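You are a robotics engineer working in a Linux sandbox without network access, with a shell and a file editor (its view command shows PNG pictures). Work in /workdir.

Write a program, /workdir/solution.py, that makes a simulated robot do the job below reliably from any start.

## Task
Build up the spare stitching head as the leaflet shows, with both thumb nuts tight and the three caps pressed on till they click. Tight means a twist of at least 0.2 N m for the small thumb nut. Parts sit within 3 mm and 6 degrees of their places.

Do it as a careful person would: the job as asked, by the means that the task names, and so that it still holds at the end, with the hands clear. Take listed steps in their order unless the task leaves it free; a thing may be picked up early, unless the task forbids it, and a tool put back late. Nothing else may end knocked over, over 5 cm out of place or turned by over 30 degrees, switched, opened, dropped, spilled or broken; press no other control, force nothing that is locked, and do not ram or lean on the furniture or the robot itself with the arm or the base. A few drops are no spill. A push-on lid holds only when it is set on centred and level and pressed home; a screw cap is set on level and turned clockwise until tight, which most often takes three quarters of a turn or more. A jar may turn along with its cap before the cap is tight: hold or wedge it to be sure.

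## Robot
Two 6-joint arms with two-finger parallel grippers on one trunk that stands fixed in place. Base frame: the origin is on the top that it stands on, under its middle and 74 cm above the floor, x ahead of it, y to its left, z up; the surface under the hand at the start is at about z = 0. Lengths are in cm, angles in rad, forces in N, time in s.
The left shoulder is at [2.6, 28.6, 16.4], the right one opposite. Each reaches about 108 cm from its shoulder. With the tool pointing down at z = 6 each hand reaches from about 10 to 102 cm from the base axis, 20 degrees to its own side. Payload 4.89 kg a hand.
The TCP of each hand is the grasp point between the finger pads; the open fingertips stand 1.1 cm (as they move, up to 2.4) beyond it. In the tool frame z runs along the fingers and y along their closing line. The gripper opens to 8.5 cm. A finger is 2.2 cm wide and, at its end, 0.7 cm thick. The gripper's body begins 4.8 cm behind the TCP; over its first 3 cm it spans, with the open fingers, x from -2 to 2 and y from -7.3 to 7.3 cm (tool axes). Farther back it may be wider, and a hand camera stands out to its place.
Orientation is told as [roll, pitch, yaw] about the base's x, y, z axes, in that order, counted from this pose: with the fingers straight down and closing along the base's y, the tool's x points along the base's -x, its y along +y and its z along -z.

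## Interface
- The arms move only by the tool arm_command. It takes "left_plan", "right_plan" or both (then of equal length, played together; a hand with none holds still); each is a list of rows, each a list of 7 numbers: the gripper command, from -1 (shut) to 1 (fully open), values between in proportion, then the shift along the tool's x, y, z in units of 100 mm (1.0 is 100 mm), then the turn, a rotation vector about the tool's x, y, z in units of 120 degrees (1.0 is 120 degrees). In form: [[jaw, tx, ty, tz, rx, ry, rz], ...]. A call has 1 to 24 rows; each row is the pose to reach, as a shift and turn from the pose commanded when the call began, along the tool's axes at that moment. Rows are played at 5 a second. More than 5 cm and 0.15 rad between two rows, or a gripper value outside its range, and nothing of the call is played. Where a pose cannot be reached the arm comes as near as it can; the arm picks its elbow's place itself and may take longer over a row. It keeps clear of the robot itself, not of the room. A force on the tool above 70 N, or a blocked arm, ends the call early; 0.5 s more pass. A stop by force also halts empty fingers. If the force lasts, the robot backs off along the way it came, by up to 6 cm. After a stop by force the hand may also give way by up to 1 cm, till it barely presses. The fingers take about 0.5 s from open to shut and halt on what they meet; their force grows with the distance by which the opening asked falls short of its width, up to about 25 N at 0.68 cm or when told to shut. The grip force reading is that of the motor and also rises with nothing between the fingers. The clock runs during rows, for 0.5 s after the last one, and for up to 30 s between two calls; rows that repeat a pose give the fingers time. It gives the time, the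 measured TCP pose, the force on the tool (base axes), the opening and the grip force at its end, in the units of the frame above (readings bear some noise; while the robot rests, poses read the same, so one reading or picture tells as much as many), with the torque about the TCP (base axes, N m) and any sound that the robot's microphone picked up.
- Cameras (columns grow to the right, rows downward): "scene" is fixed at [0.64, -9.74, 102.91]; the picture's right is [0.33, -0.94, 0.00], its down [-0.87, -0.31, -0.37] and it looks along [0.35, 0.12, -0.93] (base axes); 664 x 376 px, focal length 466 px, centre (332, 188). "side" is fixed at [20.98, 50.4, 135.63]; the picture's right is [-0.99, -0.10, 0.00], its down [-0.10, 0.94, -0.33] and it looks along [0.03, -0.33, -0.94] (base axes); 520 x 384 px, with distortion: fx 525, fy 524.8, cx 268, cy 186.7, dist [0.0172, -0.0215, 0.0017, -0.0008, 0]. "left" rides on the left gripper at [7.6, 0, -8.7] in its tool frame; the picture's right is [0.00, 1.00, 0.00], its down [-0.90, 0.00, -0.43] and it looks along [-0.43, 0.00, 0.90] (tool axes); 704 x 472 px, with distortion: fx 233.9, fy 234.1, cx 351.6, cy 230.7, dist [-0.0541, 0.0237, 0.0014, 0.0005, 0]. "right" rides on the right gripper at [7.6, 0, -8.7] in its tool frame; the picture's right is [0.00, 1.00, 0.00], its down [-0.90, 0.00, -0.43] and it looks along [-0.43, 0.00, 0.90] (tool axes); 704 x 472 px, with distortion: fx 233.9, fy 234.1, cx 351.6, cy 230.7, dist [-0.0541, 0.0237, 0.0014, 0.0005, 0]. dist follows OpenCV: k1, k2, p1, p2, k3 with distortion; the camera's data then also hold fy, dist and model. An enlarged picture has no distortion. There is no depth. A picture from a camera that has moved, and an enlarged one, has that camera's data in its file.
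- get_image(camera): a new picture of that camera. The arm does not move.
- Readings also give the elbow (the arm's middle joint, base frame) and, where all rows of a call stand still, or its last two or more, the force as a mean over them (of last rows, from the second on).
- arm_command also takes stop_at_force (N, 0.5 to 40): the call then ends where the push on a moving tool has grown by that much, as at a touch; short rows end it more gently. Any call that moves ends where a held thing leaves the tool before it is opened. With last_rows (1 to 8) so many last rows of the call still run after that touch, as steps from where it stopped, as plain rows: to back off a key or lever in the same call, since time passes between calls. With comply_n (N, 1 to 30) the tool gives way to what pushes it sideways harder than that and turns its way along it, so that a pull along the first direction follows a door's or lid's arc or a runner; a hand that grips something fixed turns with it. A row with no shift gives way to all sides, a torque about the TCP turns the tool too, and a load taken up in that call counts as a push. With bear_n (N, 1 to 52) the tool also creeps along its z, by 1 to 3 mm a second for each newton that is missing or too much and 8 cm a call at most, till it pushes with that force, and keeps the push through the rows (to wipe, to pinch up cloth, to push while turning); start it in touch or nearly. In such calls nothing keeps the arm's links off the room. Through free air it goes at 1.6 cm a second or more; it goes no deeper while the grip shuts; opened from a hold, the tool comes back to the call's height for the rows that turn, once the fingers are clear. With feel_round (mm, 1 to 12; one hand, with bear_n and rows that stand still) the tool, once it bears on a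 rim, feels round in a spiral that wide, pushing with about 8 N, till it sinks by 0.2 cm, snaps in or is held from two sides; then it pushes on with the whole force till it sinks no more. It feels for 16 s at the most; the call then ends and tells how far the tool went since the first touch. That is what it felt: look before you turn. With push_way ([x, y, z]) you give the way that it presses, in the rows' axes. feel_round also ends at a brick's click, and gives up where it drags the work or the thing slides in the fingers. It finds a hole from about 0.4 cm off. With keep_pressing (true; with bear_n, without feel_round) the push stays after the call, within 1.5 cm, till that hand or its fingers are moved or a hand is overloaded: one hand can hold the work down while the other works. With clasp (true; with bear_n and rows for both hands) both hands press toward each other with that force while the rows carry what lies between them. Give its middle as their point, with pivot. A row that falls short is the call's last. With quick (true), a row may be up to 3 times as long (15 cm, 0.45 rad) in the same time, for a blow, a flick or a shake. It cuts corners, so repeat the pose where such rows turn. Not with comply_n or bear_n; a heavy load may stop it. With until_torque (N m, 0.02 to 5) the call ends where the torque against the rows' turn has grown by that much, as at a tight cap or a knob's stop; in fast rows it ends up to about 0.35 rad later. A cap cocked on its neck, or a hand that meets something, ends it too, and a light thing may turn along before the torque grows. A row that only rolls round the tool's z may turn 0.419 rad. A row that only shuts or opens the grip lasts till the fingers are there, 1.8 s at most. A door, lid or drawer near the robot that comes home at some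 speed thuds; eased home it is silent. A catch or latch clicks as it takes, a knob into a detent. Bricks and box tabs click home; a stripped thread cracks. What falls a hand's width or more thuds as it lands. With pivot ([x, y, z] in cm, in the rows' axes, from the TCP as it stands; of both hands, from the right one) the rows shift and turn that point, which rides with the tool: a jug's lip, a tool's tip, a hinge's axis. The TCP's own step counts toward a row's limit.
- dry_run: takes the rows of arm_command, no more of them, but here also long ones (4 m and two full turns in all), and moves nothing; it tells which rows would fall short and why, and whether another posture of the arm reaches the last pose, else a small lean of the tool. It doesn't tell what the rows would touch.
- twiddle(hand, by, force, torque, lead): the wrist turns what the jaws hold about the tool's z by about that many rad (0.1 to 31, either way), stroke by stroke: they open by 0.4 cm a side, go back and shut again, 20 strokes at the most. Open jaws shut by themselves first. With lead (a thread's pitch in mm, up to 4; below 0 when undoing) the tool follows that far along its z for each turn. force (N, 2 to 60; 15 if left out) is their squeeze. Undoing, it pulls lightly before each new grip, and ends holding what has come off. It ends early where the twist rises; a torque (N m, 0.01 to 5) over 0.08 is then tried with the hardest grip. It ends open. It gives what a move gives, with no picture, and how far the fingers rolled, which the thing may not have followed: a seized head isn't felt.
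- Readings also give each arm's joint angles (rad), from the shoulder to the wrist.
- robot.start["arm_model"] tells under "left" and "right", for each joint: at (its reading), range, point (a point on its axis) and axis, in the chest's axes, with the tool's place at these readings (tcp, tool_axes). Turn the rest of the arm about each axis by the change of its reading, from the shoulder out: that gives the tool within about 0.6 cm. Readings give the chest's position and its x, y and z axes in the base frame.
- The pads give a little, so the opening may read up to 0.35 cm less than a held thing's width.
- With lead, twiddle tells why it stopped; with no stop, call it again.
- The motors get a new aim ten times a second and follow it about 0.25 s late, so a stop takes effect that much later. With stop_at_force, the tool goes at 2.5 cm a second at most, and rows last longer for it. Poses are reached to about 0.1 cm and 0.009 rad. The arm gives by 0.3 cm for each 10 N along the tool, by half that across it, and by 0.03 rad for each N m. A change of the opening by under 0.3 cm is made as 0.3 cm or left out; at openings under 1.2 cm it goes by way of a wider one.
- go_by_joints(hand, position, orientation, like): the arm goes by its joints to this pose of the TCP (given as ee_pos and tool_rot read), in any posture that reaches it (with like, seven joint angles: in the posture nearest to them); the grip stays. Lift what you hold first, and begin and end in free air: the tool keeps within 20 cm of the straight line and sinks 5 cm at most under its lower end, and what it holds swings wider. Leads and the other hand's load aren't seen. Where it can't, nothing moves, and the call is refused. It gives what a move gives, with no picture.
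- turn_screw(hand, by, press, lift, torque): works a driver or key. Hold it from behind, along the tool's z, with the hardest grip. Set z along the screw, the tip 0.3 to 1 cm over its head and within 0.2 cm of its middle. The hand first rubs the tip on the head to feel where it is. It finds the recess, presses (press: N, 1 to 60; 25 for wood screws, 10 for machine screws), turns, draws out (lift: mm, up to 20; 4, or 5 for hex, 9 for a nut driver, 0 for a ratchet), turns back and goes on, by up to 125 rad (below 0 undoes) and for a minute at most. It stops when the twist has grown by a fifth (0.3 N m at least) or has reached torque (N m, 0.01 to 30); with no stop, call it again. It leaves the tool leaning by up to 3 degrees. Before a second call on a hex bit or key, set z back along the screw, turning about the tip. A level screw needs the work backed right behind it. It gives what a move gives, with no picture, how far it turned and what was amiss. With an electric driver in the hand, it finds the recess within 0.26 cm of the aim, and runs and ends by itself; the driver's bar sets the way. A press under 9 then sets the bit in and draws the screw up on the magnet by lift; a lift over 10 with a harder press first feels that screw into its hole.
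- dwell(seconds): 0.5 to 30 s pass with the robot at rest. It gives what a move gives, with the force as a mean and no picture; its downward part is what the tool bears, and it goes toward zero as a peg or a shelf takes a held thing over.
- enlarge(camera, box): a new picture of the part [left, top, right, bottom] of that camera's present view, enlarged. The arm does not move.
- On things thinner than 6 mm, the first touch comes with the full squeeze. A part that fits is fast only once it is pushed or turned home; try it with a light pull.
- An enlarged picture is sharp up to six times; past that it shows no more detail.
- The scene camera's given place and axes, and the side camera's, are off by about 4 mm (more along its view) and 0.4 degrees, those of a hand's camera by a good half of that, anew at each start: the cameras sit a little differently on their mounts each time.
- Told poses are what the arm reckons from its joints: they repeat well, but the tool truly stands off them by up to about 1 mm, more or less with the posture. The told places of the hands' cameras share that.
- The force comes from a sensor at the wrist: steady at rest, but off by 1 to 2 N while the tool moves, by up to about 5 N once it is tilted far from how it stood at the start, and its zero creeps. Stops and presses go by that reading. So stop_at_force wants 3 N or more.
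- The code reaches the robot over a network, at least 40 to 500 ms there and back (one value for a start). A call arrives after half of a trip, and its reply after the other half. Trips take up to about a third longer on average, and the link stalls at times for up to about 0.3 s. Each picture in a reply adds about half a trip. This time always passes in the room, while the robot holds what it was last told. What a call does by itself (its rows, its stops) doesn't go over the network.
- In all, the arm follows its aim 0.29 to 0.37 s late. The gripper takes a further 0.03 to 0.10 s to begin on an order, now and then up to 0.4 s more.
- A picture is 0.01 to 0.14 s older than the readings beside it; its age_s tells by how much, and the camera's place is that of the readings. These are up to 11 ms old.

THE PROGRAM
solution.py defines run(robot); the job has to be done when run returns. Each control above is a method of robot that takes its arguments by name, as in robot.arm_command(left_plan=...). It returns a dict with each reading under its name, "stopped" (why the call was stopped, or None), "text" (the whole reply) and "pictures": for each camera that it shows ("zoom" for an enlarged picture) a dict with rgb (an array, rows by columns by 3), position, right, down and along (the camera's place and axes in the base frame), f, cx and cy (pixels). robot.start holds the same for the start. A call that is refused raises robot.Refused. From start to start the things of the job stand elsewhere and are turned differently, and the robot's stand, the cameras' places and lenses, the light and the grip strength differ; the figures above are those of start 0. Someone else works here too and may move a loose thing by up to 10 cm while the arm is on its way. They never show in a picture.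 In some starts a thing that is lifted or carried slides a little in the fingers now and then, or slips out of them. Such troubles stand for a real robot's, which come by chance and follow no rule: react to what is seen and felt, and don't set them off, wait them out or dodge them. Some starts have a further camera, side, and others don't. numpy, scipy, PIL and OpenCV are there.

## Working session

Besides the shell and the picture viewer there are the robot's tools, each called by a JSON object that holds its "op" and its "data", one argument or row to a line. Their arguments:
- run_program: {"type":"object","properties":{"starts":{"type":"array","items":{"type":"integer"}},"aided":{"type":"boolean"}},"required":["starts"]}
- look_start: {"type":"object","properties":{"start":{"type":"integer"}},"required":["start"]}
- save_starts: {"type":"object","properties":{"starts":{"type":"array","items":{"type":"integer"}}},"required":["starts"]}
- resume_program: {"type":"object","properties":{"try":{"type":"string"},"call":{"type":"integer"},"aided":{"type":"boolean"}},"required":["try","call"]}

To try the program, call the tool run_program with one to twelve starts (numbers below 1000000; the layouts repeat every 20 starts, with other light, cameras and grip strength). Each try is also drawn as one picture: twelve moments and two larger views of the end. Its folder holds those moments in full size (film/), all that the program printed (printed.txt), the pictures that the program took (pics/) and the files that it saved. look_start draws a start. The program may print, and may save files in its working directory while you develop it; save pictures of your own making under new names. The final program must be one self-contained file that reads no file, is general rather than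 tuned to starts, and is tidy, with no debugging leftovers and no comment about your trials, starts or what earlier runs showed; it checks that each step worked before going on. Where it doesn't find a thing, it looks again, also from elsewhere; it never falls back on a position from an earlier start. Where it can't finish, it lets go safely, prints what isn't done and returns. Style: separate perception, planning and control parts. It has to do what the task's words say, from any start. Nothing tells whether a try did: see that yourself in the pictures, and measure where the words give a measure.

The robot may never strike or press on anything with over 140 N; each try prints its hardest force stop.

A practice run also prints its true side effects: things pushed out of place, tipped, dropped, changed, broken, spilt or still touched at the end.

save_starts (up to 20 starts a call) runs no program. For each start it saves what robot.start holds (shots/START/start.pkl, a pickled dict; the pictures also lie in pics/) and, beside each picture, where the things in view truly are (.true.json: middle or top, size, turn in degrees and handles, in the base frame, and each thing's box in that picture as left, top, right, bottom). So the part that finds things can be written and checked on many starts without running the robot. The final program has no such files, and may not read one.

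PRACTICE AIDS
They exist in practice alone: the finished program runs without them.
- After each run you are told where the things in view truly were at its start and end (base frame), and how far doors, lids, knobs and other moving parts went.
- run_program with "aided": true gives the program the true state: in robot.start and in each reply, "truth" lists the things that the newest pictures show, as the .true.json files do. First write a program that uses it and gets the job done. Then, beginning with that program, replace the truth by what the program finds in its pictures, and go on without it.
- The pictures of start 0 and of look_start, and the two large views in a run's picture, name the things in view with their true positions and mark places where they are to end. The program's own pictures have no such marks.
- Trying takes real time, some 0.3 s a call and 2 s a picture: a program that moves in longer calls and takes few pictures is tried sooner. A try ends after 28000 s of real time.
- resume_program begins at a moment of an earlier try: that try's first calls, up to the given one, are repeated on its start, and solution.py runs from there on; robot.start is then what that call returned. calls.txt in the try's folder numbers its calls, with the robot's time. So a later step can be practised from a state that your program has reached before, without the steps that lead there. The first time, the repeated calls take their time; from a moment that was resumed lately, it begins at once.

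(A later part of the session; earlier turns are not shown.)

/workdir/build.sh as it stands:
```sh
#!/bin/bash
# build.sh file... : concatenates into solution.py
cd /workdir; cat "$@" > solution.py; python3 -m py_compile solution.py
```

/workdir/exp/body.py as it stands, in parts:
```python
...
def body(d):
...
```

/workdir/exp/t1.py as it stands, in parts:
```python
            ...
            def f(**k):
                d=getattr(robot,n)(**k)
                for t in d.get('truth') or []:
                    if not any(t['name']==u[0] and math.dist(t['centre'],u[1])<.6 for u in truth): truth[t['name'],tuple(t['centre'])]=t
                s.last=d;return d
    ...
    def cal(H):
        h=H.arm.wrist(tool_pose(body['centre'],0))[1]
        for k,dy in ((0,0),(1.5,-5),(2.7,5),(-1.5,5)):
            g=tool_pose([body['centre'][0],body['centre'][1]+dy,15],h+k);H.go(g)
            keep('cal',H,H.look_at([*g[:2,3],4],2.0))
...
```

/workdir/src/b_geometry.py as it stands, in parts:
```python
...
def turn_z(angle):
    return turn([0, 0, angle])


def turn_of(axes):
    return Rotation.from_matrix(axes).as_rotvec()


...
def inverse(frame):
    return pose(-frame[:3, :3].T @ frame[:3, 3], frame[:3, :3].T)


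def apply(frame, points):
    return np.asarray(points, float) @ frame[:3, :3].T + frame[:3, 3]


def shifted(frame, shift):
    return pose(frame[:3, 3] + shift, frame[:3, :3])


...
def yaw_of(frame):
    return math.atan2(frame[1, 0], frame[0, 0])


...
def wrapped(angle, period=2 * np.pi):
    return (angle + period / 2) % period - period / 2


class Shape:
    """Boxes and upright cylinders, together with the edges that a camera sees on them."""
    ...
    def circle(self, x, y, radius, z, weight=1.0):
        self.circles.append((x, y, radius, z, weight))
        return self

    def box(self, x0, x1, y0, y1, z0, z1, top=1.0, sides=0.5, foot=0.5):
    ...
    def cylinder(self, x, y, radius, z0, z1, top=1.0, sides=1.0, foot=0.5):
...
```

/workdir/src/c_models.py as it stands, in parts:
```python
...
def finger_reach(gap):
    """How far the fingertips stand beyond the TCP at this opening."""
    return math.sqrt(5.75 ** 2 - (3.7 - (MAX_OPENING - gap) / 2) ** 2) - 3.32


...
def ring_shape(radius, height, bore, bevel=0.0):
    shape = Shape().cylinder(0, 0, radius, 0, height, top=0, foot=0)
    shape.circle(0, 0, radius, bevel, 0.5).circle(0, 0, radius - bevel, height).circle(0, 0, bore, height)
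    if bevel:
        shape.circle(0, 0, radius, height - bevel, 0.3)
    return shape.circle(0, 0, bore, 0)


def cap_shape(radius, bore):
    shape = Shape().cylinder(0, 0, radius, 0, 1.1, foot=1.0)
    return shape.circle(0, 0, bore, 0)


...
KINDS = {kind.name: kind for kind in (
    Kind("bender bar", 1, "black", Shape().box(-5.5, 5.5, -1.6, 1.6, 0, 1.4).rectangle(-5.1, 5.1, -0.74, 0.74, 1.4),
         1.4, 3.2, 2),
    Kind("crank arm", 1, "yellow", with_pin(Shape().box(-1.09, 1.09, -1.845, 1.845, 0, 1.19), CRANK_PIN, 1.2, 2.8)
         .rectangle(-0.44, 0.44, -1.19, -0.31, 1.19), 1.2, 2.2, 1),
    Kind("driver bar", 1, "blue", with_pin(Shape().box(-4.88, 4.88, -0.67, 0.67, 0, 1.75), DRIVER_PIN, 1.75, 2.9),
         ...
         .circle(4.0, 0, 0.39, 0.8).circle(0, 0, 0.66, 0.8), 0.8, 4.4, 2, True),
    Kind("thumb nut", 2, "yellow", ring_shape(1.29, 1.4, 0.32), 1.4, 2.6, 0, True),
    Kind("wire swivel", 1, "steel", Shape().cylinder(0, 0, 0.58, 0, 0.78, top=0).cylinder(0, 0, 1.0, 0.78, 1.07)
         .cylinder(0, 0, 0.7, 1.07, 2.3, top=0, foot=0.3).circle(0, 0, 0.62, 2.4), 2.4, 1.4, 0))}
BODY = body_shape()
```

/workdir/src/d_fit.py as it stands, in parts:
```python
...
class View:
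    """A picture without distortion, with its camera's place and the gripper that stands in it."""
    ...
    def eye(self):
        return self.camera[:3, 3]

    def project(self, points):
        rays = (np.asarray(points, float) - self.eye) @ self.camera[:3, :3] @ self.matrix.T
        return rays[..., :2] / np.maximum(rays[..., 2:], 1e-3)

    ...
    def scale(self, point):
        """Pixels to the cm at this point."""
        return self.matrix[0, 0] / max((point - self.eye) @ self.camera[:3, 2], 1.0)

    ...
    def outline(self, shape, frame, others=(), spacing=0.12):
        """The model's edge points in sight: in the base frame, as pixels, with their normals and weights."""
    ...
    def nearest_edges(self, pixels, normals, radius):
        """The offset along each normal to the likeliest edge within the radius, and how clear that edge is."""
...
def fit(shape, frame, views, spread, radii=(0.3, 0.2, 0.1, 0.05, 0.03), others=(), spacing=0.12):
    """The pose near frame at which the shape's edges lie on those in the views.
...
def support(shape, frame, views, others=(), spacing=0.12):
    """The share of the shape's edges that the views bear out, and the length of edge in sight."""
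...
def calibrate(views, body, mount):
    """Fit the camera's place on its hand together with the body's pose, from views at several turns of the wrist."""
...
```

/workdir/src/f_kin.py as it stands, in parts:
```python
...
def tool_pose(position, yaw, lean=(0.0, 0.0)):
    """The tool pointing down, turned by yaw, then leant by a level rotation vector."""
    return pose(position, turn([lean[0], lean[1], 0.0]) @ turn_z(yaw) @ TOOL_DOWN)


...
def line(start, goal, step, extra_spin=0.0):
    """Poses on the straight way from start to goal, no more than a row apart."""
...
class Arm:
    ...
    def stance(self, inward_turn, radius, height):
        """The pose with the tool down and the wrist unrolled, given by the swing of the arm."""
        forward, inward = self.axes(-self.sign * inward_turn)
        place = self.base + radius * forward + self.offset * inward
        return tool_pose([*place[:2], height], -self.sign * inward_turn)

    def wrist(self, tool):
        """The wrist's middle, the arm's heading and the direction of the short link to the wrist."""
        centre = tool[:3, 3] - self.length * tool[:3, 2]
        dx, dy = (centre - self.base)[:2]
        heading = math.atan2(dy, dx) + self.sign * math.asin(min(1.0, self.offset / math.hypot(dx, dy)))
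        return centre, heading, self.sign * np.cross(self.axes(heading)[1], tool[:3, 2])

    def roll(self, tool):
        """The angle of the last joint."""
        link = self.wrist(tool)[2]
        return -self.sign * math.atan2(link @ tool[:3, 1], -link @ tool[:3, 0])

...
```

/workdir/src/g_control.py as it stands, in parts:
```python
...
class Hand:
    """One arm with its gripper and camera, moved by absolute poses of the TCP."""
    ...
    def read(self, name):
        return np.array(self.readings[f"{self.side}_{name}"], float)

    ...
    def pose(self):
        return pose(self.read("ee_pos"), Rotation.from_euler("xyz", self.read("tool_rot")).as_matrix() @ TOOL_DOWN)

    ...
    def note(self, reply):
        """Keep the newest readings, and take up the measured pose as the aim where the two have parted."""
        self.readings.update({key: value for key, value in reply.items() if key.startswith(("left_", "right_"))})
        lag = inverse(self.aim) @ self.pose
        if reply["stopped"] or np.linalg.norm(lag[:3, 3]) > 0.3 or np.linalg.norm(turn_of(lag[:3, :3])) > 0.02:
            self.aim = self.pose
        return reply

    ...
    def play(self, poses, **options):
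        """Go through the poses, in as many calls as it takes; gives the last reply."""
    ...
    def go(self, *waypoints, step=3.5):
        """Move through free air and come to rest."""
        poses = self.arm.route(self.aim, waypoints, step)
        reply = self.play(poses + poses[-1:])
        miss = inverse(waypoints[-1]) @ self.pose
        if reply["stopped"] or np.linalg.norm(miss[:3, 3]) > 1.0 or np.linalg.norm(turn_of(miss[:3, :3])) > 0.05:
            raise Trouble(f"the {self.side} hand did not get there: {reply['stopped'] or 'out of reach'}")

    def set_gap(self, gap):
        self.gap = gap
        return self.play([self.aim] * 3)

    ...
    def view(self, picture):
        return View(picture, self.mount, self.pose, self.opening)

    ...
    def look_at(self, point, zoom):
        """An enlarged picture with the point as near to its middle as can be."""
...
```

{"op": "run_program", "data": {
  "starts": [100,104,109,116],
  "aided": true
}}

```text
start 100: the program ran to its end; ended at 213 s after 137 calls; force stops 0; side effects: none; picture: runs/010_start100/film.png
truly, at the start (base frame, cm): stitching head body middle [27.1, 8.0, 5.0], turned -90.0 degrees; black bender bar middle [44.9, 39.7, 1.9], turned 35.0 degrees; blue driver bar middle [34.6, 35.7, 2.7], turned -109.0 degrees; yellow crank arm middle [45.9, 12.2, 2.6], turned 175.0 degrees; bronze drive link middle [22.1, 35.0, 2.3], turned -90.0 degrees; steel feed roller middle [42.5, -6.0, 1.9], turned 149.0 degrees; steel feed roller middle [48.8, -22.5, 1.6], turned 61.0 degrees; white wire roller middle [47.1, 4.8, 1.8], turned -89.0 degrees; white wire roller middle [49.9, -26.2, 0.8], turned -88.0 degrees; white wire roller middle [26.7, -24.2, 1.8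], turned -164.0 degrees; green face plate middle [28.6, 35.0, 2.3], turned -90.0 degrees; wire swivel middle [46.3, 17.3, 2.4], turned -154.0 degrees; red crank cap middle [36.1, -2.7, 1.8], turned -164.0 degrees; black roller cap middle [15.1, -26.5, 0.6], turned 105.0 degrees; small thumb nut middle [42.0, -29.3, 1.9], turned -180.0 degrees; black roller cap middle [20.7, -10.4, 1.8], turned -167.0 degrees
truly, at the end (base frame, cm): stitching head body middle [27.1, 8.0, 5.0], turned -90.0 degrees; black bender bar middle [44.9, 39.7, 1.9], turned 35.0 degrees; blue driver bar middle [34.6, 35.7, 2.7], turned -109.0 degrees; yellow crank arm middle [45.9, 12.2, 2.6], turned 175.0 degrees; bronze drive link middle [22.1, 35.0, 2.3], turned -90.0 degrees; steel feed roller middle [42.5, -6.0, 1.9], turned 149.0 degrees; steel feed roller middle [48.8, -22.5, 1.6], turned 61.0 degrees; white wire roller middle [47.1, 4.8, 1.8], turned -89.0 degrees; white wire roller middle [49.9, -26.2, 0.8], turned -88.0 degrees; white wire roller middle [26.7, -24.2, 1.8], turned -164.0 degrees; green face plate middle [28.6, 35.0, 2.3], turned -90.0 degrees; wire swivel middle [46.3, 17.3, 2.4], turned -154.0 degrees; red crank cap middle [36.1, -2.7, 1.8], turned -164.0 degrees; black roller cap middle [15.1, -26.5, 0.6], turned 105.0 degrees; small thumb nut middle [42.0, -29.3, 1.9], turned -180.0 degrees; black roller cap middle [20.7, -10.4, 1.8], turned -167.0 degrees
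missed [] 16

start 104: the program ran to its end; ended at 199 s after 138 calls; force stops 0; side effects: none; picture: runs/010_start104/film.png
truly, at the start (base frame, cm): stitching head body middle [26.6, 9.3, 5.0], turned 92.0 degrees; black bender bar middle [44.6, 30.5, 1.9], turned 94.0 degrees; blue driver bar middle [30.7, 44.9, 2.7], turned 165.0 degrees; yellow crank arm middle [36.0, 8.8, 2.6], turned -92.0 degrees; bronze drive link middle [22.1, 35.0, 2.3], turned -90.0 degrees; steel feed roller middle [38.0, -8.6, 1.9], turned 113.0 degrees; steel feed roller middle [44.9, -27.1, 1.9], turned 31.0 degrees; white wire roller middle [35.4, -3.3, 1.8], turned 126.0 degrees; white wire roller middle [39.6, -31.7, 1.8], turned -173.0 degrees; white wire roller middle [27.3, -11.4, 1.8], turned -92.0 degrees; green face plate middle [28.6, 35.0, 2.3], turned -90.0 degrees; wire swivel middle [35.6, 15.8, 2.4], turned 34.0 degrees; red crank cap middle [39.4, -2.8, 1.8], turned -176.0 degrees; black roller cap middle [17.5, -30.2, 1.8], turned -79.0 degrees; small thumb nut middle [47.9, -18.6, 1.9], turned -119.0 degrees; black roller cap middle [22.8, -9.9, 1.8], turned -93.0 degrees
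truly, at the end (base frame, cm): stitching head body middle [26.6, 9.3, 5.0], turned 92.0 degrees; black bender bar middle [44.6, 30.5, 1.9], turned 94.0 degrees; blue driver bar middle [30.7, 44.9, 2.7], turned 165.0 degrees; yellow crank arm middle [36.0, 8.8, 2.6], turned -92.0 degrees; bronze drive link middle [22.1, 35.0, 2.3], turned -90.0 degrees; steel feed roller middle [38.0, -8.6, 1.9], turned 113.0 degrees; steel feed roller middle [44.9, -27.1, 1.9], turned 31.0 degrees; white wire roller middle [35.4, -3.3, 1.8], turned 126.0 degrees; white wire roller middle [39.6, -31.7, 1.8], turned -173.0 degrees; white wire roller middle [27.3, -11.4, 1.8], turned -92.0 degrees; green face plate middle [28.6, 35.0, 2.3], turned -90.0 degrees; wire swivel middle [35.6, 15.8, 2.4], turned 34.0 degrees; red crank cap middle [39.4, -2.8, 1.8], turned -176.0 degrees; black roller cap middle [17.5, -30.2, 1.8], turned -79.0 degrees; small thumb nut middle [47.9, -18.6, 1.9], turned -119.0 degrees; black roller cap middle [22.8, -9.9, 1.8], turned -93.0 degrees
missed [] 16

start 109: the program ran to its end; ended at 196 s after 139 calls; force stops 0; side effects: none; picture: runs/010_start109/film.png
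truly, at the start (base frame, cm): stitching head body middle [32.1, 3.0, 5.0], turned -90.0 degrees; black bender bar middle [54.1, 32.2, 1.6], turned 69.0 degrees; blue driver bar middle [41.4, 39.8, 2.7], turned -68.0 degrees; yellow crank arm middle [41.2, -4.2, 2.6], turned -76.0 degrees; bronze drive link middle [27.1, 30.0, 2.3], turned -90.0 degrees; steel feed roller middle [45.3, -14.0, 1.9], turned -108.0 degrees; steel feed roller middle [51.0, -35.4, 1.9], turned 52.0 degrees; white wire roller middle [50.7, -10.9, 1.8], turned 11.0 degrees; white wire roller middle [42.6, -30.4, 1.8], turned 154.0 degrees; white wire roller middle [31.5, -34.2, 1.8], turned -36.0 degrees; green face plate middle [33.6, 30.0, 2.3], turned -90.0 degrees; wire swivel middle [50.5, 16.3, 2.4], turned -150.0 degrees; red crank cap middle [51.1, -14.1, 1.8], turned -115.0 degrees; black roller cap middle [22.1, -5.6, 1.8], turned 121.0 degrees; small thumb nut middle [33.7, -19.4, 1.9], turned 134.0 degrees; black roller cap middle [4.8, -10.8, 0.6], turned -77.0 degrees
truly, at the end (base frame, cm): stitching head body middle [32.1, 3.0, 5.0], turned -90.0 degrees; black bender bar middle [54.1, 32.2, 1.6], turned 69.0 degrees; blue driver bar middle [41.4, 39.8, 2.7], turned -68.0 degrees; yellow crank arm middle [41.2, -4.2, 2.6], turned -76.0 degrees; bronze drive link middle [27.1, 30.0, 2.3], turned -90.0 degrees; steel feed roller middle [45.3, -14.0, 1.9], turned -108.0 degrees; steel feed roller middle [51.0, -35.4, 1.9], turned 52.0 degrees; white wire roller middle [50.7, -10.9, 1.8], turned 11.0 degrees; white wire roller middle [42.6, -30.4, 1.8], turned 154.0 degrees; white wire roller middle [31.5, -34.2, 1.8], turned -36.0 degrees; green face plate middle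 [33.6, 30.0, 2.3], turned -90.0 degrees; wire swivel middle [50.5, 16.3, 2.4], turned -150.0 degrees; red crank cap middle [51.1, -14.1, 1.8], turned -115.0 degrees; black roller cap middle [22.1, -5.6, 1.8], turned 121.0 degrees; small thumb nut middle [33.7, -19.4, 1.9], turned 134.0 degrees; black roller cap middle [4.8, -10.8, 0.6], turned -77.0 degrees
missed [] 16

start 116: the program ran to its end; ended at 166 s after 141 calls; force stops 0; side effects: none; picture: runs/010_start116/film.png
truly, at the start (base frame, cm): stitching head body middle [27.1, 8.0, 5.0], turned -90.0 degrees; black bender bar middle [49.4, 37.0, 1.4], turned -88.0 degrees; blue driver bar middle [39.3, 41.7, 2.7], turned -44.0 degrees; yellow crank arm middle [42.7, 0.0, 2.6], turned 51.0 degrees; bronze drive link middle [22.1, 35.0, 2.3], turned -90.0 degrees; steel feed roller middle [41.4, -6.4, 1.9], turned -2.0 degrees; steel feed roller middle [37.0, -22.4, 1.9], turned 33.0 degrees; white wire roller middle [38.4, -2.1, 1.8], turned 162.0 degrees; white wire roller middle [43.4, -16.6, 1.8], turned -124.0 degrees; white wire roller middle [49.7, -23.0, 0.8], turned -88.0 degrees; green face plate middle [28.6, 35.0, 2.3], turned -90.0 degrees; wire swivel middle [37.8, 4.4, 2.4], turned -107.0 degrees; red crank cap middle [44.8, 25.7, 1.8], turned -113.0 degrees; black roller cap middle [14.9, -8.2, 0.6], turned -55.0 degrees; small thumb nut middle [34.1, -29.8, 1.9], turned -111.0 degrees; black roller cap middle [13.4, -4.7, 0.6], turned -39.0 degrees
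truly, at the end (base frame, cm): stitching head body middle [27.1, 8.0, 5.0], turned -90.0 degrees; black bender bar middle [49.4, 37.0, 1.4], turned -88.0 degrees; blue driver bar middle [39.3, 41.7, 2.7], turned -44.0 degrees; yellow crank arm middle [42.7, 0.0, 2.6], turned 51.0 degrees; bronze drive link middle [22.1, 35.0, 2.3], turned -90.0 degrees; steel feed roller middle [41.4, -6.4, 1.9], turned -2.0 degrees; steel feed roller middle [37.0, -22.4, 1.9], turned 33.0 degrees; white wire roller middle [38.4, -2.1, 1.8], turned 162.0 degrees; white wire roller middle [43.4, -16.6, 1.8], turned -124.0 degrees; white wire roller middle [49.7, -23.0, 0.8], turned -88.0 degrees; green face plate middle [28.6, 35.0, 2.3], turned -90.0 degrees; wire swivel middle [37.8, 4.4, 2.4], turned -107.0 degrees; red crank cap middle [44.8, 25.7, 1.8], turned -113.0 degrees; black roller cap middle [14.9, -8.2, 0.6], turned -55.0 degrees; small thumb nut middle [34.1, -29.8, 1.9], turned -111.0 degrees; black roller cap middle [13.4, -4.7, 0.6], turned -39.0 degrees
missed [] 16
```

```bash
cd /workdir && cat > exp/lib.py <<'E'
import pickle,glob,sys,time
SRC=sorted(glob.glob('/workdir/src/[a-z]_*.py'))
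exec(compile("".join(open(f).read() for f in SRC),'lib','exec'))
NAMES={'black bender bar':'bender bar','blue driver bar':'driver bar','yellow crank arm':'crank arm','bronze drive link':'drive link','steel feed roller':'feed roller','white wire roller':'wire roller','green face plate':'face plate','wire swivel':'wire swivel','red crank cap':'crank cap','black roller cap':'roller cap','small thumb nut':'thumb nut'}
def load(n):
    return pickle.load(open(sorted(glob.glob(f'/workdir/runs/*_start{n}/log.pkl'))[-1],'rb'))
def draw(view,shape,frame,others=(),crop=None,col=(255,0,255)):
    im=view.rgb.copy()
    _,px,_,w=view.outline(shape,frame,others,0.06)
    for p in px: cv2.circle(im,(int(round(p[0])),int(round(p[1]))),0,col,-1)
    if crop:
        c=view.project(frame[:3,3]+[0,0,.6]);r=int(crop*view.scale(frame[:3,3]))
        im=cv2.getRectSubPix(im,(2*r,2*r),(float(c[0]),float(c[1])))
    return im
def sheet(ims,name,cols=4,w=352):
    ims=[cv2.resize(i,(w,int(w*ims[0].shape[0]/ims[0].shape[1])),interpolation=cv2.INTER_AREA) for i in ims]
    while len(ims)%cols: ims.append(ims[0]*0)
    cv2.imwrite(name,np.vstack([np.hstack(ims[i:i+cols]) for i in range(0,len(ims),cols)])[:,:,::-1])
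E
cat > exp/c1.py <<'E'
exec(open('/workdir/exp/lib.py').read())
np.set_printoptions(precision=3,suppress=True,linewidth=150)
out={}
for n in (100,101,104,107,109,116):
    log,truth=load(n)
    b=[t for k,t in truth.items() if 'body' in k[0]][0]
    if n==100: print(b)
    for side in ('right','left'):
        views=[View(p,np.eye(4),tool,gap) for tag,s,p,tool,gap in log if tag=='cal' and s==side]
        yaw=np.radians(92 if n==104 else -90)
        b0=pose([b['centre'][0]+.2,b['centre'][1]-.2,1.2],turn_z(yaw+.01))
        t=time.time();body,mount=calibrate(views,b0,np.eye(4))
        print(n,side,body[:3,3]-b['centre'],round(np.degrees(yaw_of(body)),2),mount[:3,3],np.degrees(turn_of(mount[:3,:3])),[round(support(BODY,body,[v])[0],2) for v in views],round(time.time()-t,1))
        out[n,side]=body,mount
        if n==109 and side=='right': sheet([draw(v,BODY,body) for v in views],'v/a.png',2,704)
pickle.dump(out,open('exp/cal.pkl','wb'))
E
python3 exp/c1.py
```

```text
{'name': 'stitching head body', 'centre': [27.1, 8.0, 5.0], 'size': [31.0, 11.0, 7.6], 'yaw': -90.0, 'tilt': 0, 'foot_top_z': [1.2, 8.8]}
100 right [-0.013  0.103 -3.802] -89.83 [ 0.032  0.043 -0.087] [-0.114  0.201  0.111] [np.float64(0.87), np.float64(0.81), np.float64(0.86), np.float64(0.86)] 0.2
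100 left [-0.045 -0.02  -3.801] -89.82 [-0.058 -0.004 -0.072] [ 0.306 -0.159 -0.265] [np.float64(0.82), np.float64(0.84), np.float64(0.87), np.float64(0.84)] 0.2
101 right [-0.007 -0.044 -3.804] -90.03 [ 0.011  0.268 -0.286] [0.124 0.372 0.034] [np.float64(0.85), np.float64(0.81), np.float64(0.82), np.float64(0.84)] 0.2
101 left [-0.003  0.043 -3.796] -90.14 [ 0.018 -0.032  0.436] [-0.174  0.031  0.124] [np.float64(0.85), np.float64(0.86), np.float64(0.89), np.float64(0.83)] 0.2
104 right [ 0.037  0.07  -3.801] 92.02 [ 0.017 -0.074 -0.144] [ 0.095 -0.04   0.021] [np.float64(0.82), np.float64(0.85), np.float64(0.86), np.float64(0.85)] 0.2
104 left [ 0.028  0.03  -3.8  ] 92.54 [ 0.091 -0.076 -0.007] [ 0.06   0.258 -0.349] [np.float64(0.85), np.float64(0.54), np.float64(0.46), np.float64(0.38)] 0.2
107 right [-0.003 -0.006 -3.802] -89.75 [ 0.15   0.268 -0.105] [ 0.226  0.019 -0.104] [np.float64(0.84), np.float64(0.81), np.float64(0.83), np.float64(0.86)] 0.2
107 left [-0.102  0.044 -3.799] -89.95 [0.036 0.024 0.129] [ 0.108 -0.026  0.233] [np.float64(0.81), np.float64(0.83), np.float64(0.86), np.float64(0.8)] 0.2
109 right [-0.073  0.049 -3.798] -89.96 [0.099 0.053 0.197] [ 0.12   0.162 -0.037] [np.float64(0.85), np.float64(0.81), np.float64(0.84), np.float64(0.85)] 0.2
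109 left [-0.    -0.079 -3.799] -90.12 [0.208 0.065 0.063] [-0.068 -0.149  0.033] [np.float64(0.85), np.float64(0.86), np.float64(0.89), np.float64(0.84)] 0.2
116 right [ 0.06   0.001 -3.799] -89.83 [-0.23   0.026  0.127] [-0.027  0.053 -0.236] [np.float64(0.86), np.float64(0.8), np.float64(0.84), np.float64(0.83)] 0.2
116 left [-0.057 -0.011 -3.802] -89.99 [-0.012 -0.063 -0.09 ] [ 0.05  -0.032  0.025] [np.float64(0.84), np.float64(0.87), np.float64(0.9), np.float64(0.88)] 0.2
```

View /workdir/v/a.png

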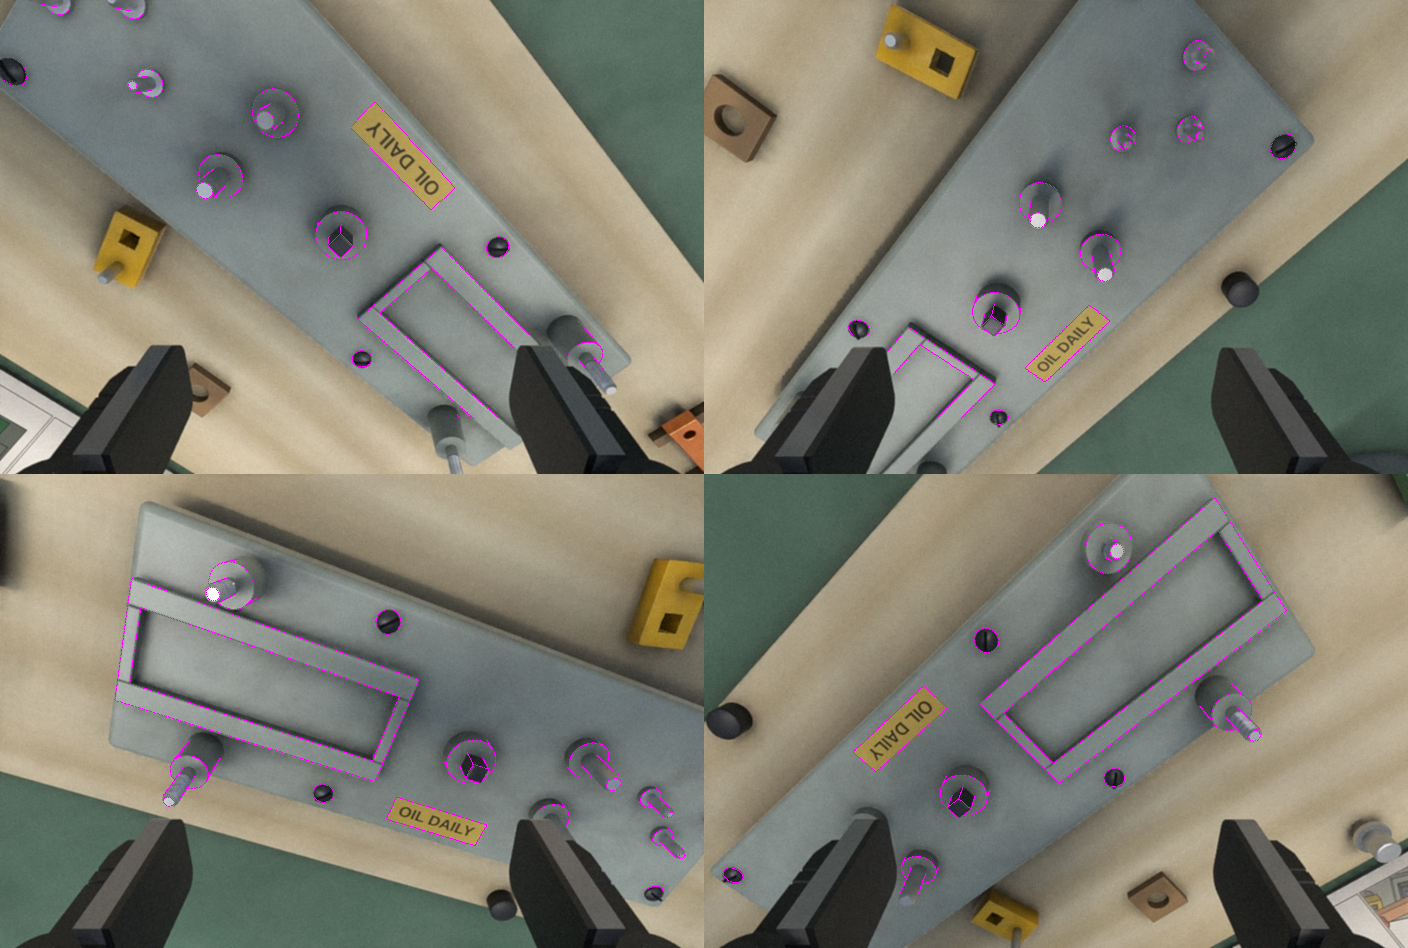

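```bash
cd /workdir && cat > exp/c2.py <<'E'
exec(open('/workdir/exp/lib.py').read())
np.set_printoptions(precision=2,suppress=True,linewidth=150)
cal=pickle.load(open('exp/cal.pkl','rb'))
for n in map(int,sys.argv[1:]):
    log,truth=load(n);ims=[]
    for key,t in truth.items():
        if 'body' in key[0]: continue
        ent=[e for e in log if e[0]==('close',key)]
        views=[View(p,cal[n,s][1],tool,gap) for tag,s,p,tool,gap in ent]
        k=KINDS[NAMES[key[0]]]
        f0=pose([*t['centre'][:2],t['foot_top_z'][0]],turn_z(np.radians(t['yaw'])))
        t0=time.time();f=fit(k.shape,f0,views,[.5,.5,.5,.1,.1,.1],spacing=.06)
        print(k.name,ent[0][1],t['size'],t['tilt'],f[:3,3]-f0[:3,3],np.degrees(turn_of(f[:3,:3]@f0[:3,:3].T)),[round(float(support(k.shape,f,[v])[0]),2) for v in views],round(time.time()-t0,2))
        ims+=[draw(v,k.shape,f,crop=max(t['size'])*.5+.6) for v in views[:1]]
    sheet(ims,'v/a.png',5,280)
E
python3 exp/c2.py 116
```

```text
bender bar left [11.0, 3.2, 1.4] 24 [0.32 0.04 0.06] [  1.59 -15.41   0.27] [0.68, 0.73] 0.07
driver bar left [9.8, 1.4, 2.9] 0 [-0.06 -0.02 -0.02] [-0.55  0.84 -0.4 ] [0.96, 0.91] 0.04
crank arm right [2.2, 3.7, 2.8] 0 [ 0.12 -0.03 -0.12] [-0.23  0.42  0.08] [0.88, 0.88] 0.05
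drive link right [7.7, 1.8, 0.8] 0 [ 0.09  0.01 -0.06] [0.17 0.01 0.27] [0.96, 0.95] 0.04
feed roller right [3.4, 3.4, 1.4] 0 [0.06 0.02 0.  ] [-0.07 -0.06 -0.  ] [0.93, 0.89] 0.04
feed roller right [3.4, 3.4, 1.4] 0 [-0.    0.01  0.12] [ 0.69  0.73 -0.  ] [0.73, 0.78] 0.04
wire roller right [1.6, 1.6, 1.2] 0 [ 0.09  0.02 -0.  ] [ 0.28 -0.73 -0.  ] [0.86, 0.89] 0.03
wire roller right [1.6, 1.6, 1.2] 0 [ 0.08 -0.01  0.01] [-0.03 -0.3  -0.  ] [0.91, 0.92] 0.03
wire roller right [1.6, 1.6, 1.2] 90 [ 0.07 -0.05  0.71] [ -1.51 -15.37  -0.06] [0.17, 0.27] 0.03
face plate right [10.4, 4.4, 0.8] 0 [ 0.07  0.   -0.05] [-0.17  0.33  0.12] [0.88, 0.95] 0.05
wire swivel right [2.0, 2.0, 2.4] 0 [ 0.   -0.04  0.11] [-1.74  0.2  -0.  ] [0.76, 0.74] 0.04
crank cap left [1.5, 1.5, 1.2] 0 [-0.05  0.01 -0.1 ] [0.63 0.23 0.  ] [0.68, 0.66] 0.03
roller cap left [1.7, 1.7, 1.2] 0 [ 0.01 -0.   -0.2 ] [0.3  1.21 0.  ] [0.77, 0.77] 0.03
thumb nut right [2.6, 2.6, 1.4] 0 [ 0.11 -0.03  0.02] [-0.36 -2.    0.  ] [0.53, 0.54] 0.04
roller cap right [1.7, 1.7, 1.2] 180 [ 0.08 -0.01  0.15] [-1.86 -0.2   0.  ] [0.91, 0.84] 0.03
```

View /workdir/v/a.png

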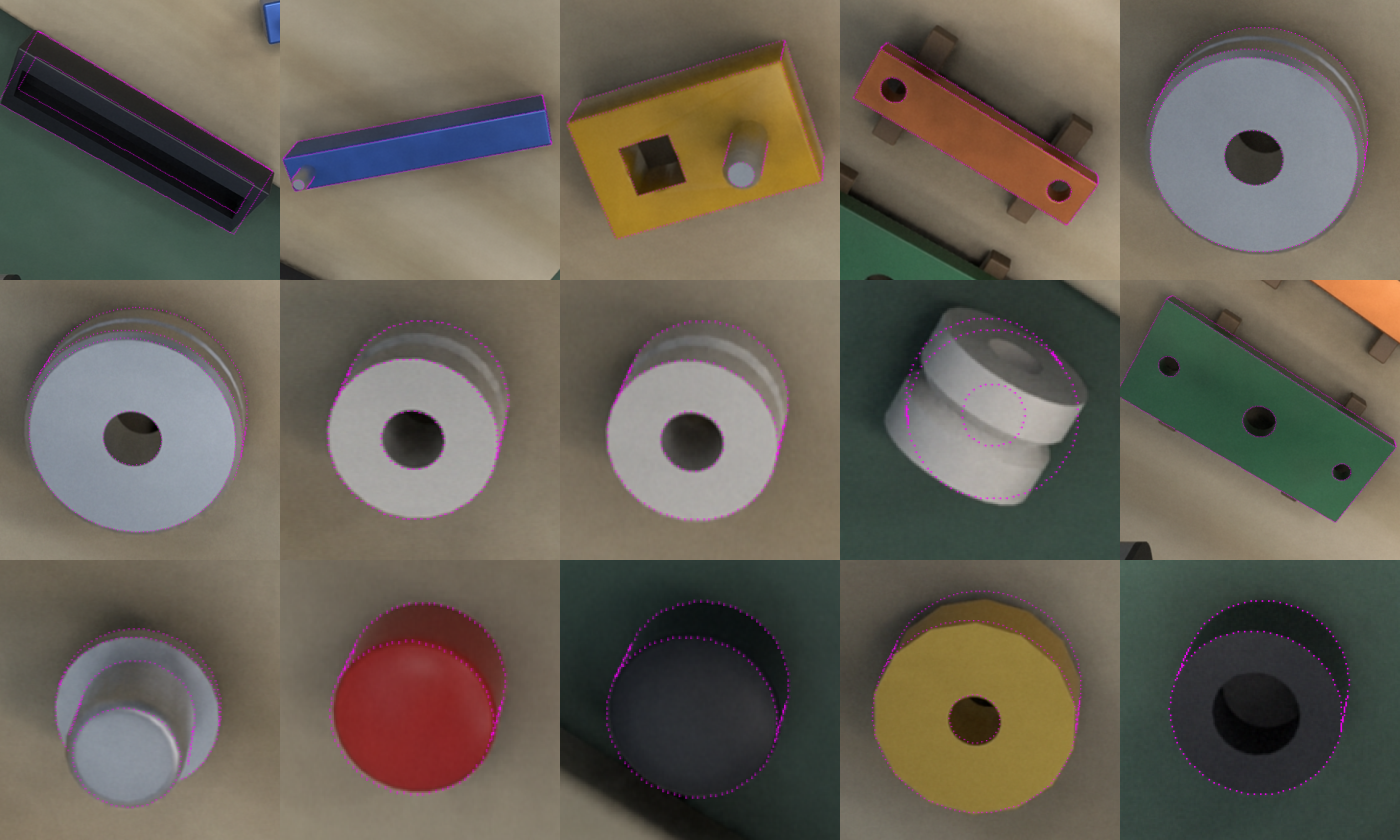

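```bash
cd /workdir && cat > exp/c3.py <<'E'
exec(open('/workdir/exp/lib.py').read())
from scipy.optimize import minimize
np.set_printoptions(precision=3,suppress=True,linewidth=150)
cal=pickle.load(open('exp/cal.pkl','rb'))
inst={}
for n in (100,101,104,107,109,116):
    log,truth=load(n)
    for key,t in truth.items():
        ent=[e for e in log if e[0]==('close',key)]
        if not ent or (n,ent[0][1])==(104,'left') or t['tilt'] not in (0,180): continue
        views=[View(p,cal[n,s][1],tool,gap) for tag,s,p,tool,gap in ent]
        f0=pose([*t['centre'][:2],t['foot_top_z'][0]],turn_z(np.radians(t['yaw'])))
        inst.setdefault((NAMES[key[0]],t['tilt']),[]).append([f0,views])
def cost(mk,p,items):
    s=mk(*p);c=0
    for it in items:
        f=fit(s,it[2],it[1],[.5,.5,.001,.001,.001,.1],radii=(.06,.03),spacing=.1)
        for v in it[1]:
            _,px,nm,w=v.outline(s,f,(),.1);o,cl=v.nearest_edges(px,nm,5)
            c+=1-(w*cl*np.exp(-(o/1.5)**2)).sum()/w.sum()
    return c/len(items)/2
def opt(name,mk,p0):
    items=inst[name][:6]
    for it in items:
        it[2:]=[fit(mk(*p0),it[0],it[1],[.5,.5,.001,.001,.001,.1],spacing=.1)]
    p0=np.array(p0,float)
    r=minimize(lambda p:cost(mk,p,items),p0,method='Nelder-Mead',options=dict(maxfev=90,initial_simplex=np.vstack([p0,p0-np.eye(len(p0))*.04])))
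    print(name,len(items),r.x,round(cost(mk,p0,items),3),round(r.fun,3),flush=True)
    return [draw(v,mk(*r.x),fit(mk(*r.x),items[0][2],items[0][1],[.5,.5,.001,.001,.001,.1]),crop=1.6 if 'feed' not in name[0] else 2.2) for v in items[0][1][:1]]
ims=[]
ims+=opt(('roller cap',0),lambda r,h:Shape().cylinder(0,0,r,0,h,foot=1),[.845,1.])
ims+=opt(('crank cap',0),lambda r,h:Shape().cylinder(0,0,r,0,h,foot=1),[.745,1.])
ims+=opt(('roller cap',180),lambda r,z,h,b:Shape().cylinder(0,0,r,z,h,foot=1).circle(0,0,b,h),[.845,.2,1.2,.43])
ims+=opt(('thumb nut',0),lambda r,h,b,z:Shape().cylinder(0,0,r,z,h,foot=1).circle(0,0,b,h),[1.28,1.4,.32,.2])
ims+=opt(('wire swivel',0),lambda r,z0,z1,r2,r3,h:Shape().cylinder(0,0,r,z0,z1).cylinder(0,0,r2,z1,h-.1,top=0,foot=.3).circle(0,0,r3,h),[1,.78,1.07,.7,.62,2.4])
ims+=opt(('feed roller',0),lambda r,h,b,v:ring_shape(r,h,b,v),[1.7,1.4,.45,.1])
ims+=opt(('wire roller',0),lambda r,h,b:ring_shape(r,h,b),[.8,1.2,.295])
ims+=opt(('drive link',0),lambda a,b,h,x,r:Shape().box(-a,a,-b,b,0,h).circle(-x,0,r,h).circle(x,0,r,h),[3.82,.88,.8,2.93,.38])
sheet(ims,'v/a.png',4,350)
E
time python3 exp/c3.py
```

```text
('roller cap', 0) 6 [0.845 0.988] 0.333 0.331
('crank cap', 0) 6 [0.737 1.059] 0.312 0.302
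('roller cap', 180) 2 [0.85  0.198 1.183 0.427] 0.181 0.159
('thumb nut', 0) 6 [1.288 1.3   0.328 0.282] 0.43 0.349
('wire swivel', 0) 5 [0.998 0.796 1.097 0.695 0.603 2.345] 0.365 0.326
('feed roller', 0) 6 [1.7   1.405 0.449 0.102] 0.264 0.262
('wire roller', 0) 6 [0.802 1.203 0.286] 0.242 0.221
('drive link', 0) 6 [3.811 0.88  0.782 2.924 0.367] 0.151 0.13
real	0m29.072s
user	0m27.862s
sys	0m0.972s
```

View /workdir/v/a.png

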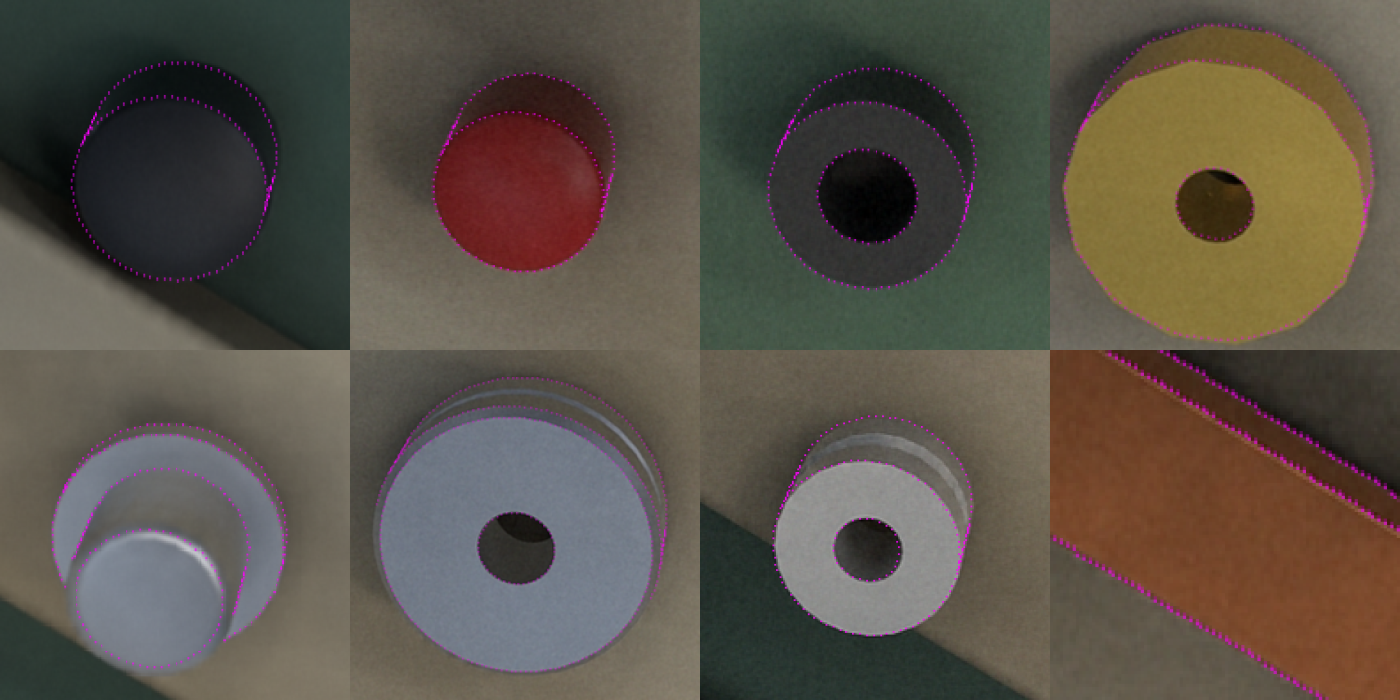

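```bash
cd /workdir && python3 - <<'E'
s=open('src/c_models.py').read()
s=s.replace('''    shape = Shape().cylinder(0, 0, radius, 0, 1.1, foot=1.0)
    return shape.circle(0, 0, bore, 0)''','''    shape = Shape().cylinder(0, 0, radius, 0, 1.0, foot=1.0).cylinder(0, 0, 0.4 * radius, 1.0, 1.17, 0, 0, 0)
    return shape.circle(0, 0, bore, 0)''')
s=s.replace('ring_shape(1.29, 1.4, 0.32), 1.4, 2.6, 0, True)','Shape().cylinder(0, 0, 1.288, 0.38, 1.4).cylinder(0, 0, 0.7, 0, 0.38, top=0)\n         .circle(0, 0, 0.33, 1.4).circle(0, 0, 0.33, 0), 1.4, 2.6, 0)')
s=s.replace('cylinder(0, 0, 0.58, 0, 0.78, top=0).cylinder(0, 0, 1.0, 0.78, 1.07)','cylinder(0, 0, 0.58, 0, 0.8, top=0).cylinder(0, 0, 1.0, 0.8, 1.1)').replace('0.7, 1.07, 2.3, top=0, foot=0.3).circle(0, 0, 0.62, 2.4)','0.7, 1.1, 2.3, top=0, foot=0.3).circle(0, 0, 0.6, 2.4)')
open('src/c_models.py','w').write(s)
E
cat > exp/t2.py <<'E'
def run(robot):
    import pickle
    np.set_printoptions(precision=3,suppress=True,linewidth=150)
    NAMES={'black bender bar':'bender bar','blue driver bar':'driver bar','yellow crank arm':'crank arm','bronze drive link':'drive link','steel feed roller':'feed roller','white wire roller':'wire roller','green face plate':'face plate','wire swivel':'wire swivel','red crank cap':'crank cap','black roller cap':'roller cap','small thumb nut':'thumb nut'}
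    rd=dict(robot.start);L=Hand(robot,'left',rd);R=H=Hand(robot,'right',rd)
    T=robot.start['truth'];log=[]
    b=[t for t in T if 'body' in t['name']][0]
    body=pose([*b['centre'][:2],1.2],turn_z(np.radians(b['yaw'])))
    parts=[(NAMES[t['name']],pose([*t['centre'][:2],t['foot_top_z'][0]],turn_z(np.radians(t['yaw']))),t['tilt']) for t in T if t is not b]
    L.go(L.arm.stance(.1,47,42));R.go(R.arm.stance(.1,47,42));L.go(L.arm.stance(.45,47,42),L.arm.stance(1.05,37,64));R.go(R.arm.stance(.5,50,18))
    h=H.arm.wrist(tool_pose(b['centre'],0))[1];views=[]
    for k,dy in ((0,0),(1.5,-5),(2.7,5),(-1.5,5)):
        g=tool_pose([b['centre'][0],b['centre'][1]+dy,15],h+k);H.go(g);views.append(H.look_at([*g[:2,3],4],2.0))
    body,H.mount=calibrate(views,body,np.eye(4));print('cal',[round(support(BODY,body,[v])[0],2) for v in views])
    placed=[]
    def keep(tag,v,*a): log.append((tag,v.rgb,v.matrix,v.camera,v.tool,H.opening,*a))
    def say(tag,r): print('   ',tag,r['stopped'],'F',H.read('wrist_force'),'op',H.opening,'|',[l for l in r['text'].splitlines() if 'sound' in l.lower() or 'hear' in l.lower()])
    def job(name,seat,close_body,tip,after=None):
        k=KINDS[name];i=[i for i,p in enumerate(parts) if p[0]==name and p[2]==0][0];f=parts.pop(i)[1]
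        print(name)
        cy=close_body+yaw_of(body)-np.pi/2   # tool yaw at placing
        opts=[]
        for a in (0,np.pi):
            for sym in range(k.turns or 1):
                py=cy+a-(yaw_of(seat)+2*np.pi*sym/k.turns-yaw_of(f)) if k.turns else H.arm.wrist(tool_pose(f[:3,3],0))[1]
                gp=tool_pose([*f[:2,3],13.5],py);pl=tool_pose([*seat[:2,3],13.5],cy+a)
                opts.append((max(abs(H.arm.roll(gp)),abs(H.arm.roll(pl))),py,cy+a,sym))
        _,py,cy,sym=min(opts)
        if sym: seat=seat@pose(axes=turn_z(np.pi))
        H.gap=k.width+1.4;views=[]
        for dyaw,z in ((1.2*(1 if H.arm.roll(tool_pose([*f[:2,3],13.5],py+1.2))**2<H.arm.roll(tool_pose([*f[:2,3],13.5],py-1.2))**2 else -1),13.5),(0,13.5)):
            H.go(tool_pose([*f[:2,3],z],py+dyaw));views.append(H.look_at(f[:3,3]+[0,0,.7],3.2 if k.turns and name!='crank arm' else 6))
        f2=fit(k.shape,f,views,[.5,.5,.5,.002,.002,.1],spacing=.06);print('    loc',f2[:3,3]-f[:3,3],round(support(k.shape,f2,views)[0],2))
        if k.turns: py+=wrapped(yaw_of(f2)-yaw_of(f))
        f=f2
        g=tool_pose(f[:3,3]+[0,0,tip+finger_reach(k.width)],py)
        H.go(shifted(g,[0,0,2.5]),g,step=2);print('    miss',(inverse(g)@H.pose)[:3,3]);held=inverse(H.pose)@f
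        say('shut',H.set_gap(0));held[1,3]=0
        H.go(shifted(g,[0,0,3]),pose([*g[:2,3],14],g[:3,:3]))
        v=H.look_at(apply(H.pose@held,[0,0,.6]),3.2 if k.turns and name!='crank arm' else 6)
        now=fit(k.shape,H.pose@held,[v],[.3,.3,.3,.05,.05,.05],spacing=.06);keep(name+' held',v,name,now)
        h2=inverse(H.pose)@now;print('    held',held[:3,3],h2[:3,3]-held[:3,3],np.degrees(turn_of(h2[:3,:3]@held[:3,:3].T)),round(support(k.shape,now,[v])[0],2))
        def goal(seat):
            t=tool_pose([0,0,0],cy)
            if k.turns: t=tool_pose([0,0,0],cy+wrapped(yaw_of(seat)-yaw_of(t@h2)))
            return shifted(t,seat[:3,3]-(t@held)[:3,3])
        g=goal(seat);H.go(pose([*g[:2,3],14],g[:3,:3]),shifted(g,[0,0,3.5]))
        v=H.look_at(seat[:3,3],2.0);b2=fit(BODY,body,[v],[.1,.1,.1,.003,.003,.003],radii=(.15,.1,.05,.04),others=placed+[(k.shape,H.pose@held)],spacing=.2);keep(name+' hover',v,'body',b2)
        s2=b2@inverse(body)@seat;print('    body',s2[:3,3]-seat[:3,3],round(support(BODY,b2,[v],placed+[(k.shape,H.pose@held)])[0],2))
        g=goal(s2);H.go(shifted(g,[0,0,2.8]));print('    miss',H.pose[:3,3]-g[:3,3])
        r=H.play(line(H.aim,shifted(g,[0,0,-.3]),.14),stop_at_force=5);say('down',r);print('    left',H.pose[:3,3]-g[:3,3])
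        if after: after(g)
        v=H.look_at(seat[:3,3],4);keep(name+' down',v,name,H.pose@held)
        H.gap=k.width+.8;H.play([H.aim]*3);H.go(shifted(H.aim,[0,0,3]),pose([*g[:2,3],13.5],g[:3,:3]))
        v=H.look_at(seat[:3,3],4);e=fit(k.shape,s2,[v],[.1,.1,.3,.05,.05,.05],others=placed,spacing=.06);keep(name+' end',v,name,e)
        print('    end',(inverse(body)@e)[:3,3],round(support(k.shape,e,[v],placed)[0],2))
        placed.append((k.shape,seat));pickle.dump(log,open('log.pkl','wb'))
        return g
    S=lambda x,y,z,yaw=0: body@pose([x,y,z],turn_z(yaw))
    job('bender bar',S(-9.02,0,3),np.pi/2,.65)
    job('crank arm',S(.7,.75,4),0,.2)
    job('driver bar',S(-9.05,0,3.5),np.pi/2,1.0)
    a=math.atan2(1.7,5.6)
    job('drive link',S(-2.1,.85,5.2,a),a+np.pi/2,.1)
    job('wire roller',S(12.2,-.9,3.3),np.pi/2,.2)
    job('feed roller',S(6,1.75,3.6),0,.2)
    g=job('crank cap',S(.7,1.7,6.0),np.pi/2,.25)
    H.set_gap(0);top=shifted(g,[0,0,.95]);H.go(shifted(top,[0,0,1.5]))
    for F in (4,10,10,10,10):
        r=H.play(line(H.aim,shifted(top,[0,0,-1.5]),.14),stop_at_force=F);say('press',r);print('    left',H.pose[:3,3]-top[:3,3])
    print(r['text'])
    H.go(shifted(top,[0,0,5]))
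    job('face plate',S(-11,0,5.25,np.pi/2),0,.1)
    def screw(g):
        for i in range(2):
            r=H.note(robot.twiddle(hand=H.side,by=31,force=15,torque=.3,lead=1.0));print(r['text'][:900]);H.aim=H.pose;print('    left',H.pose[:3,3]-g[:3,3])
    job('thumb nut',S(-11,4,6.05),0,.5,screw)
    job('wire swivel',S(-11,0,5.25),0,1.3)
E
./build.sh src/{a_head,b_geometry,c_models,d_fit,f_kin,g_control}.py exp/t2.py
```

```text
(no output)
```

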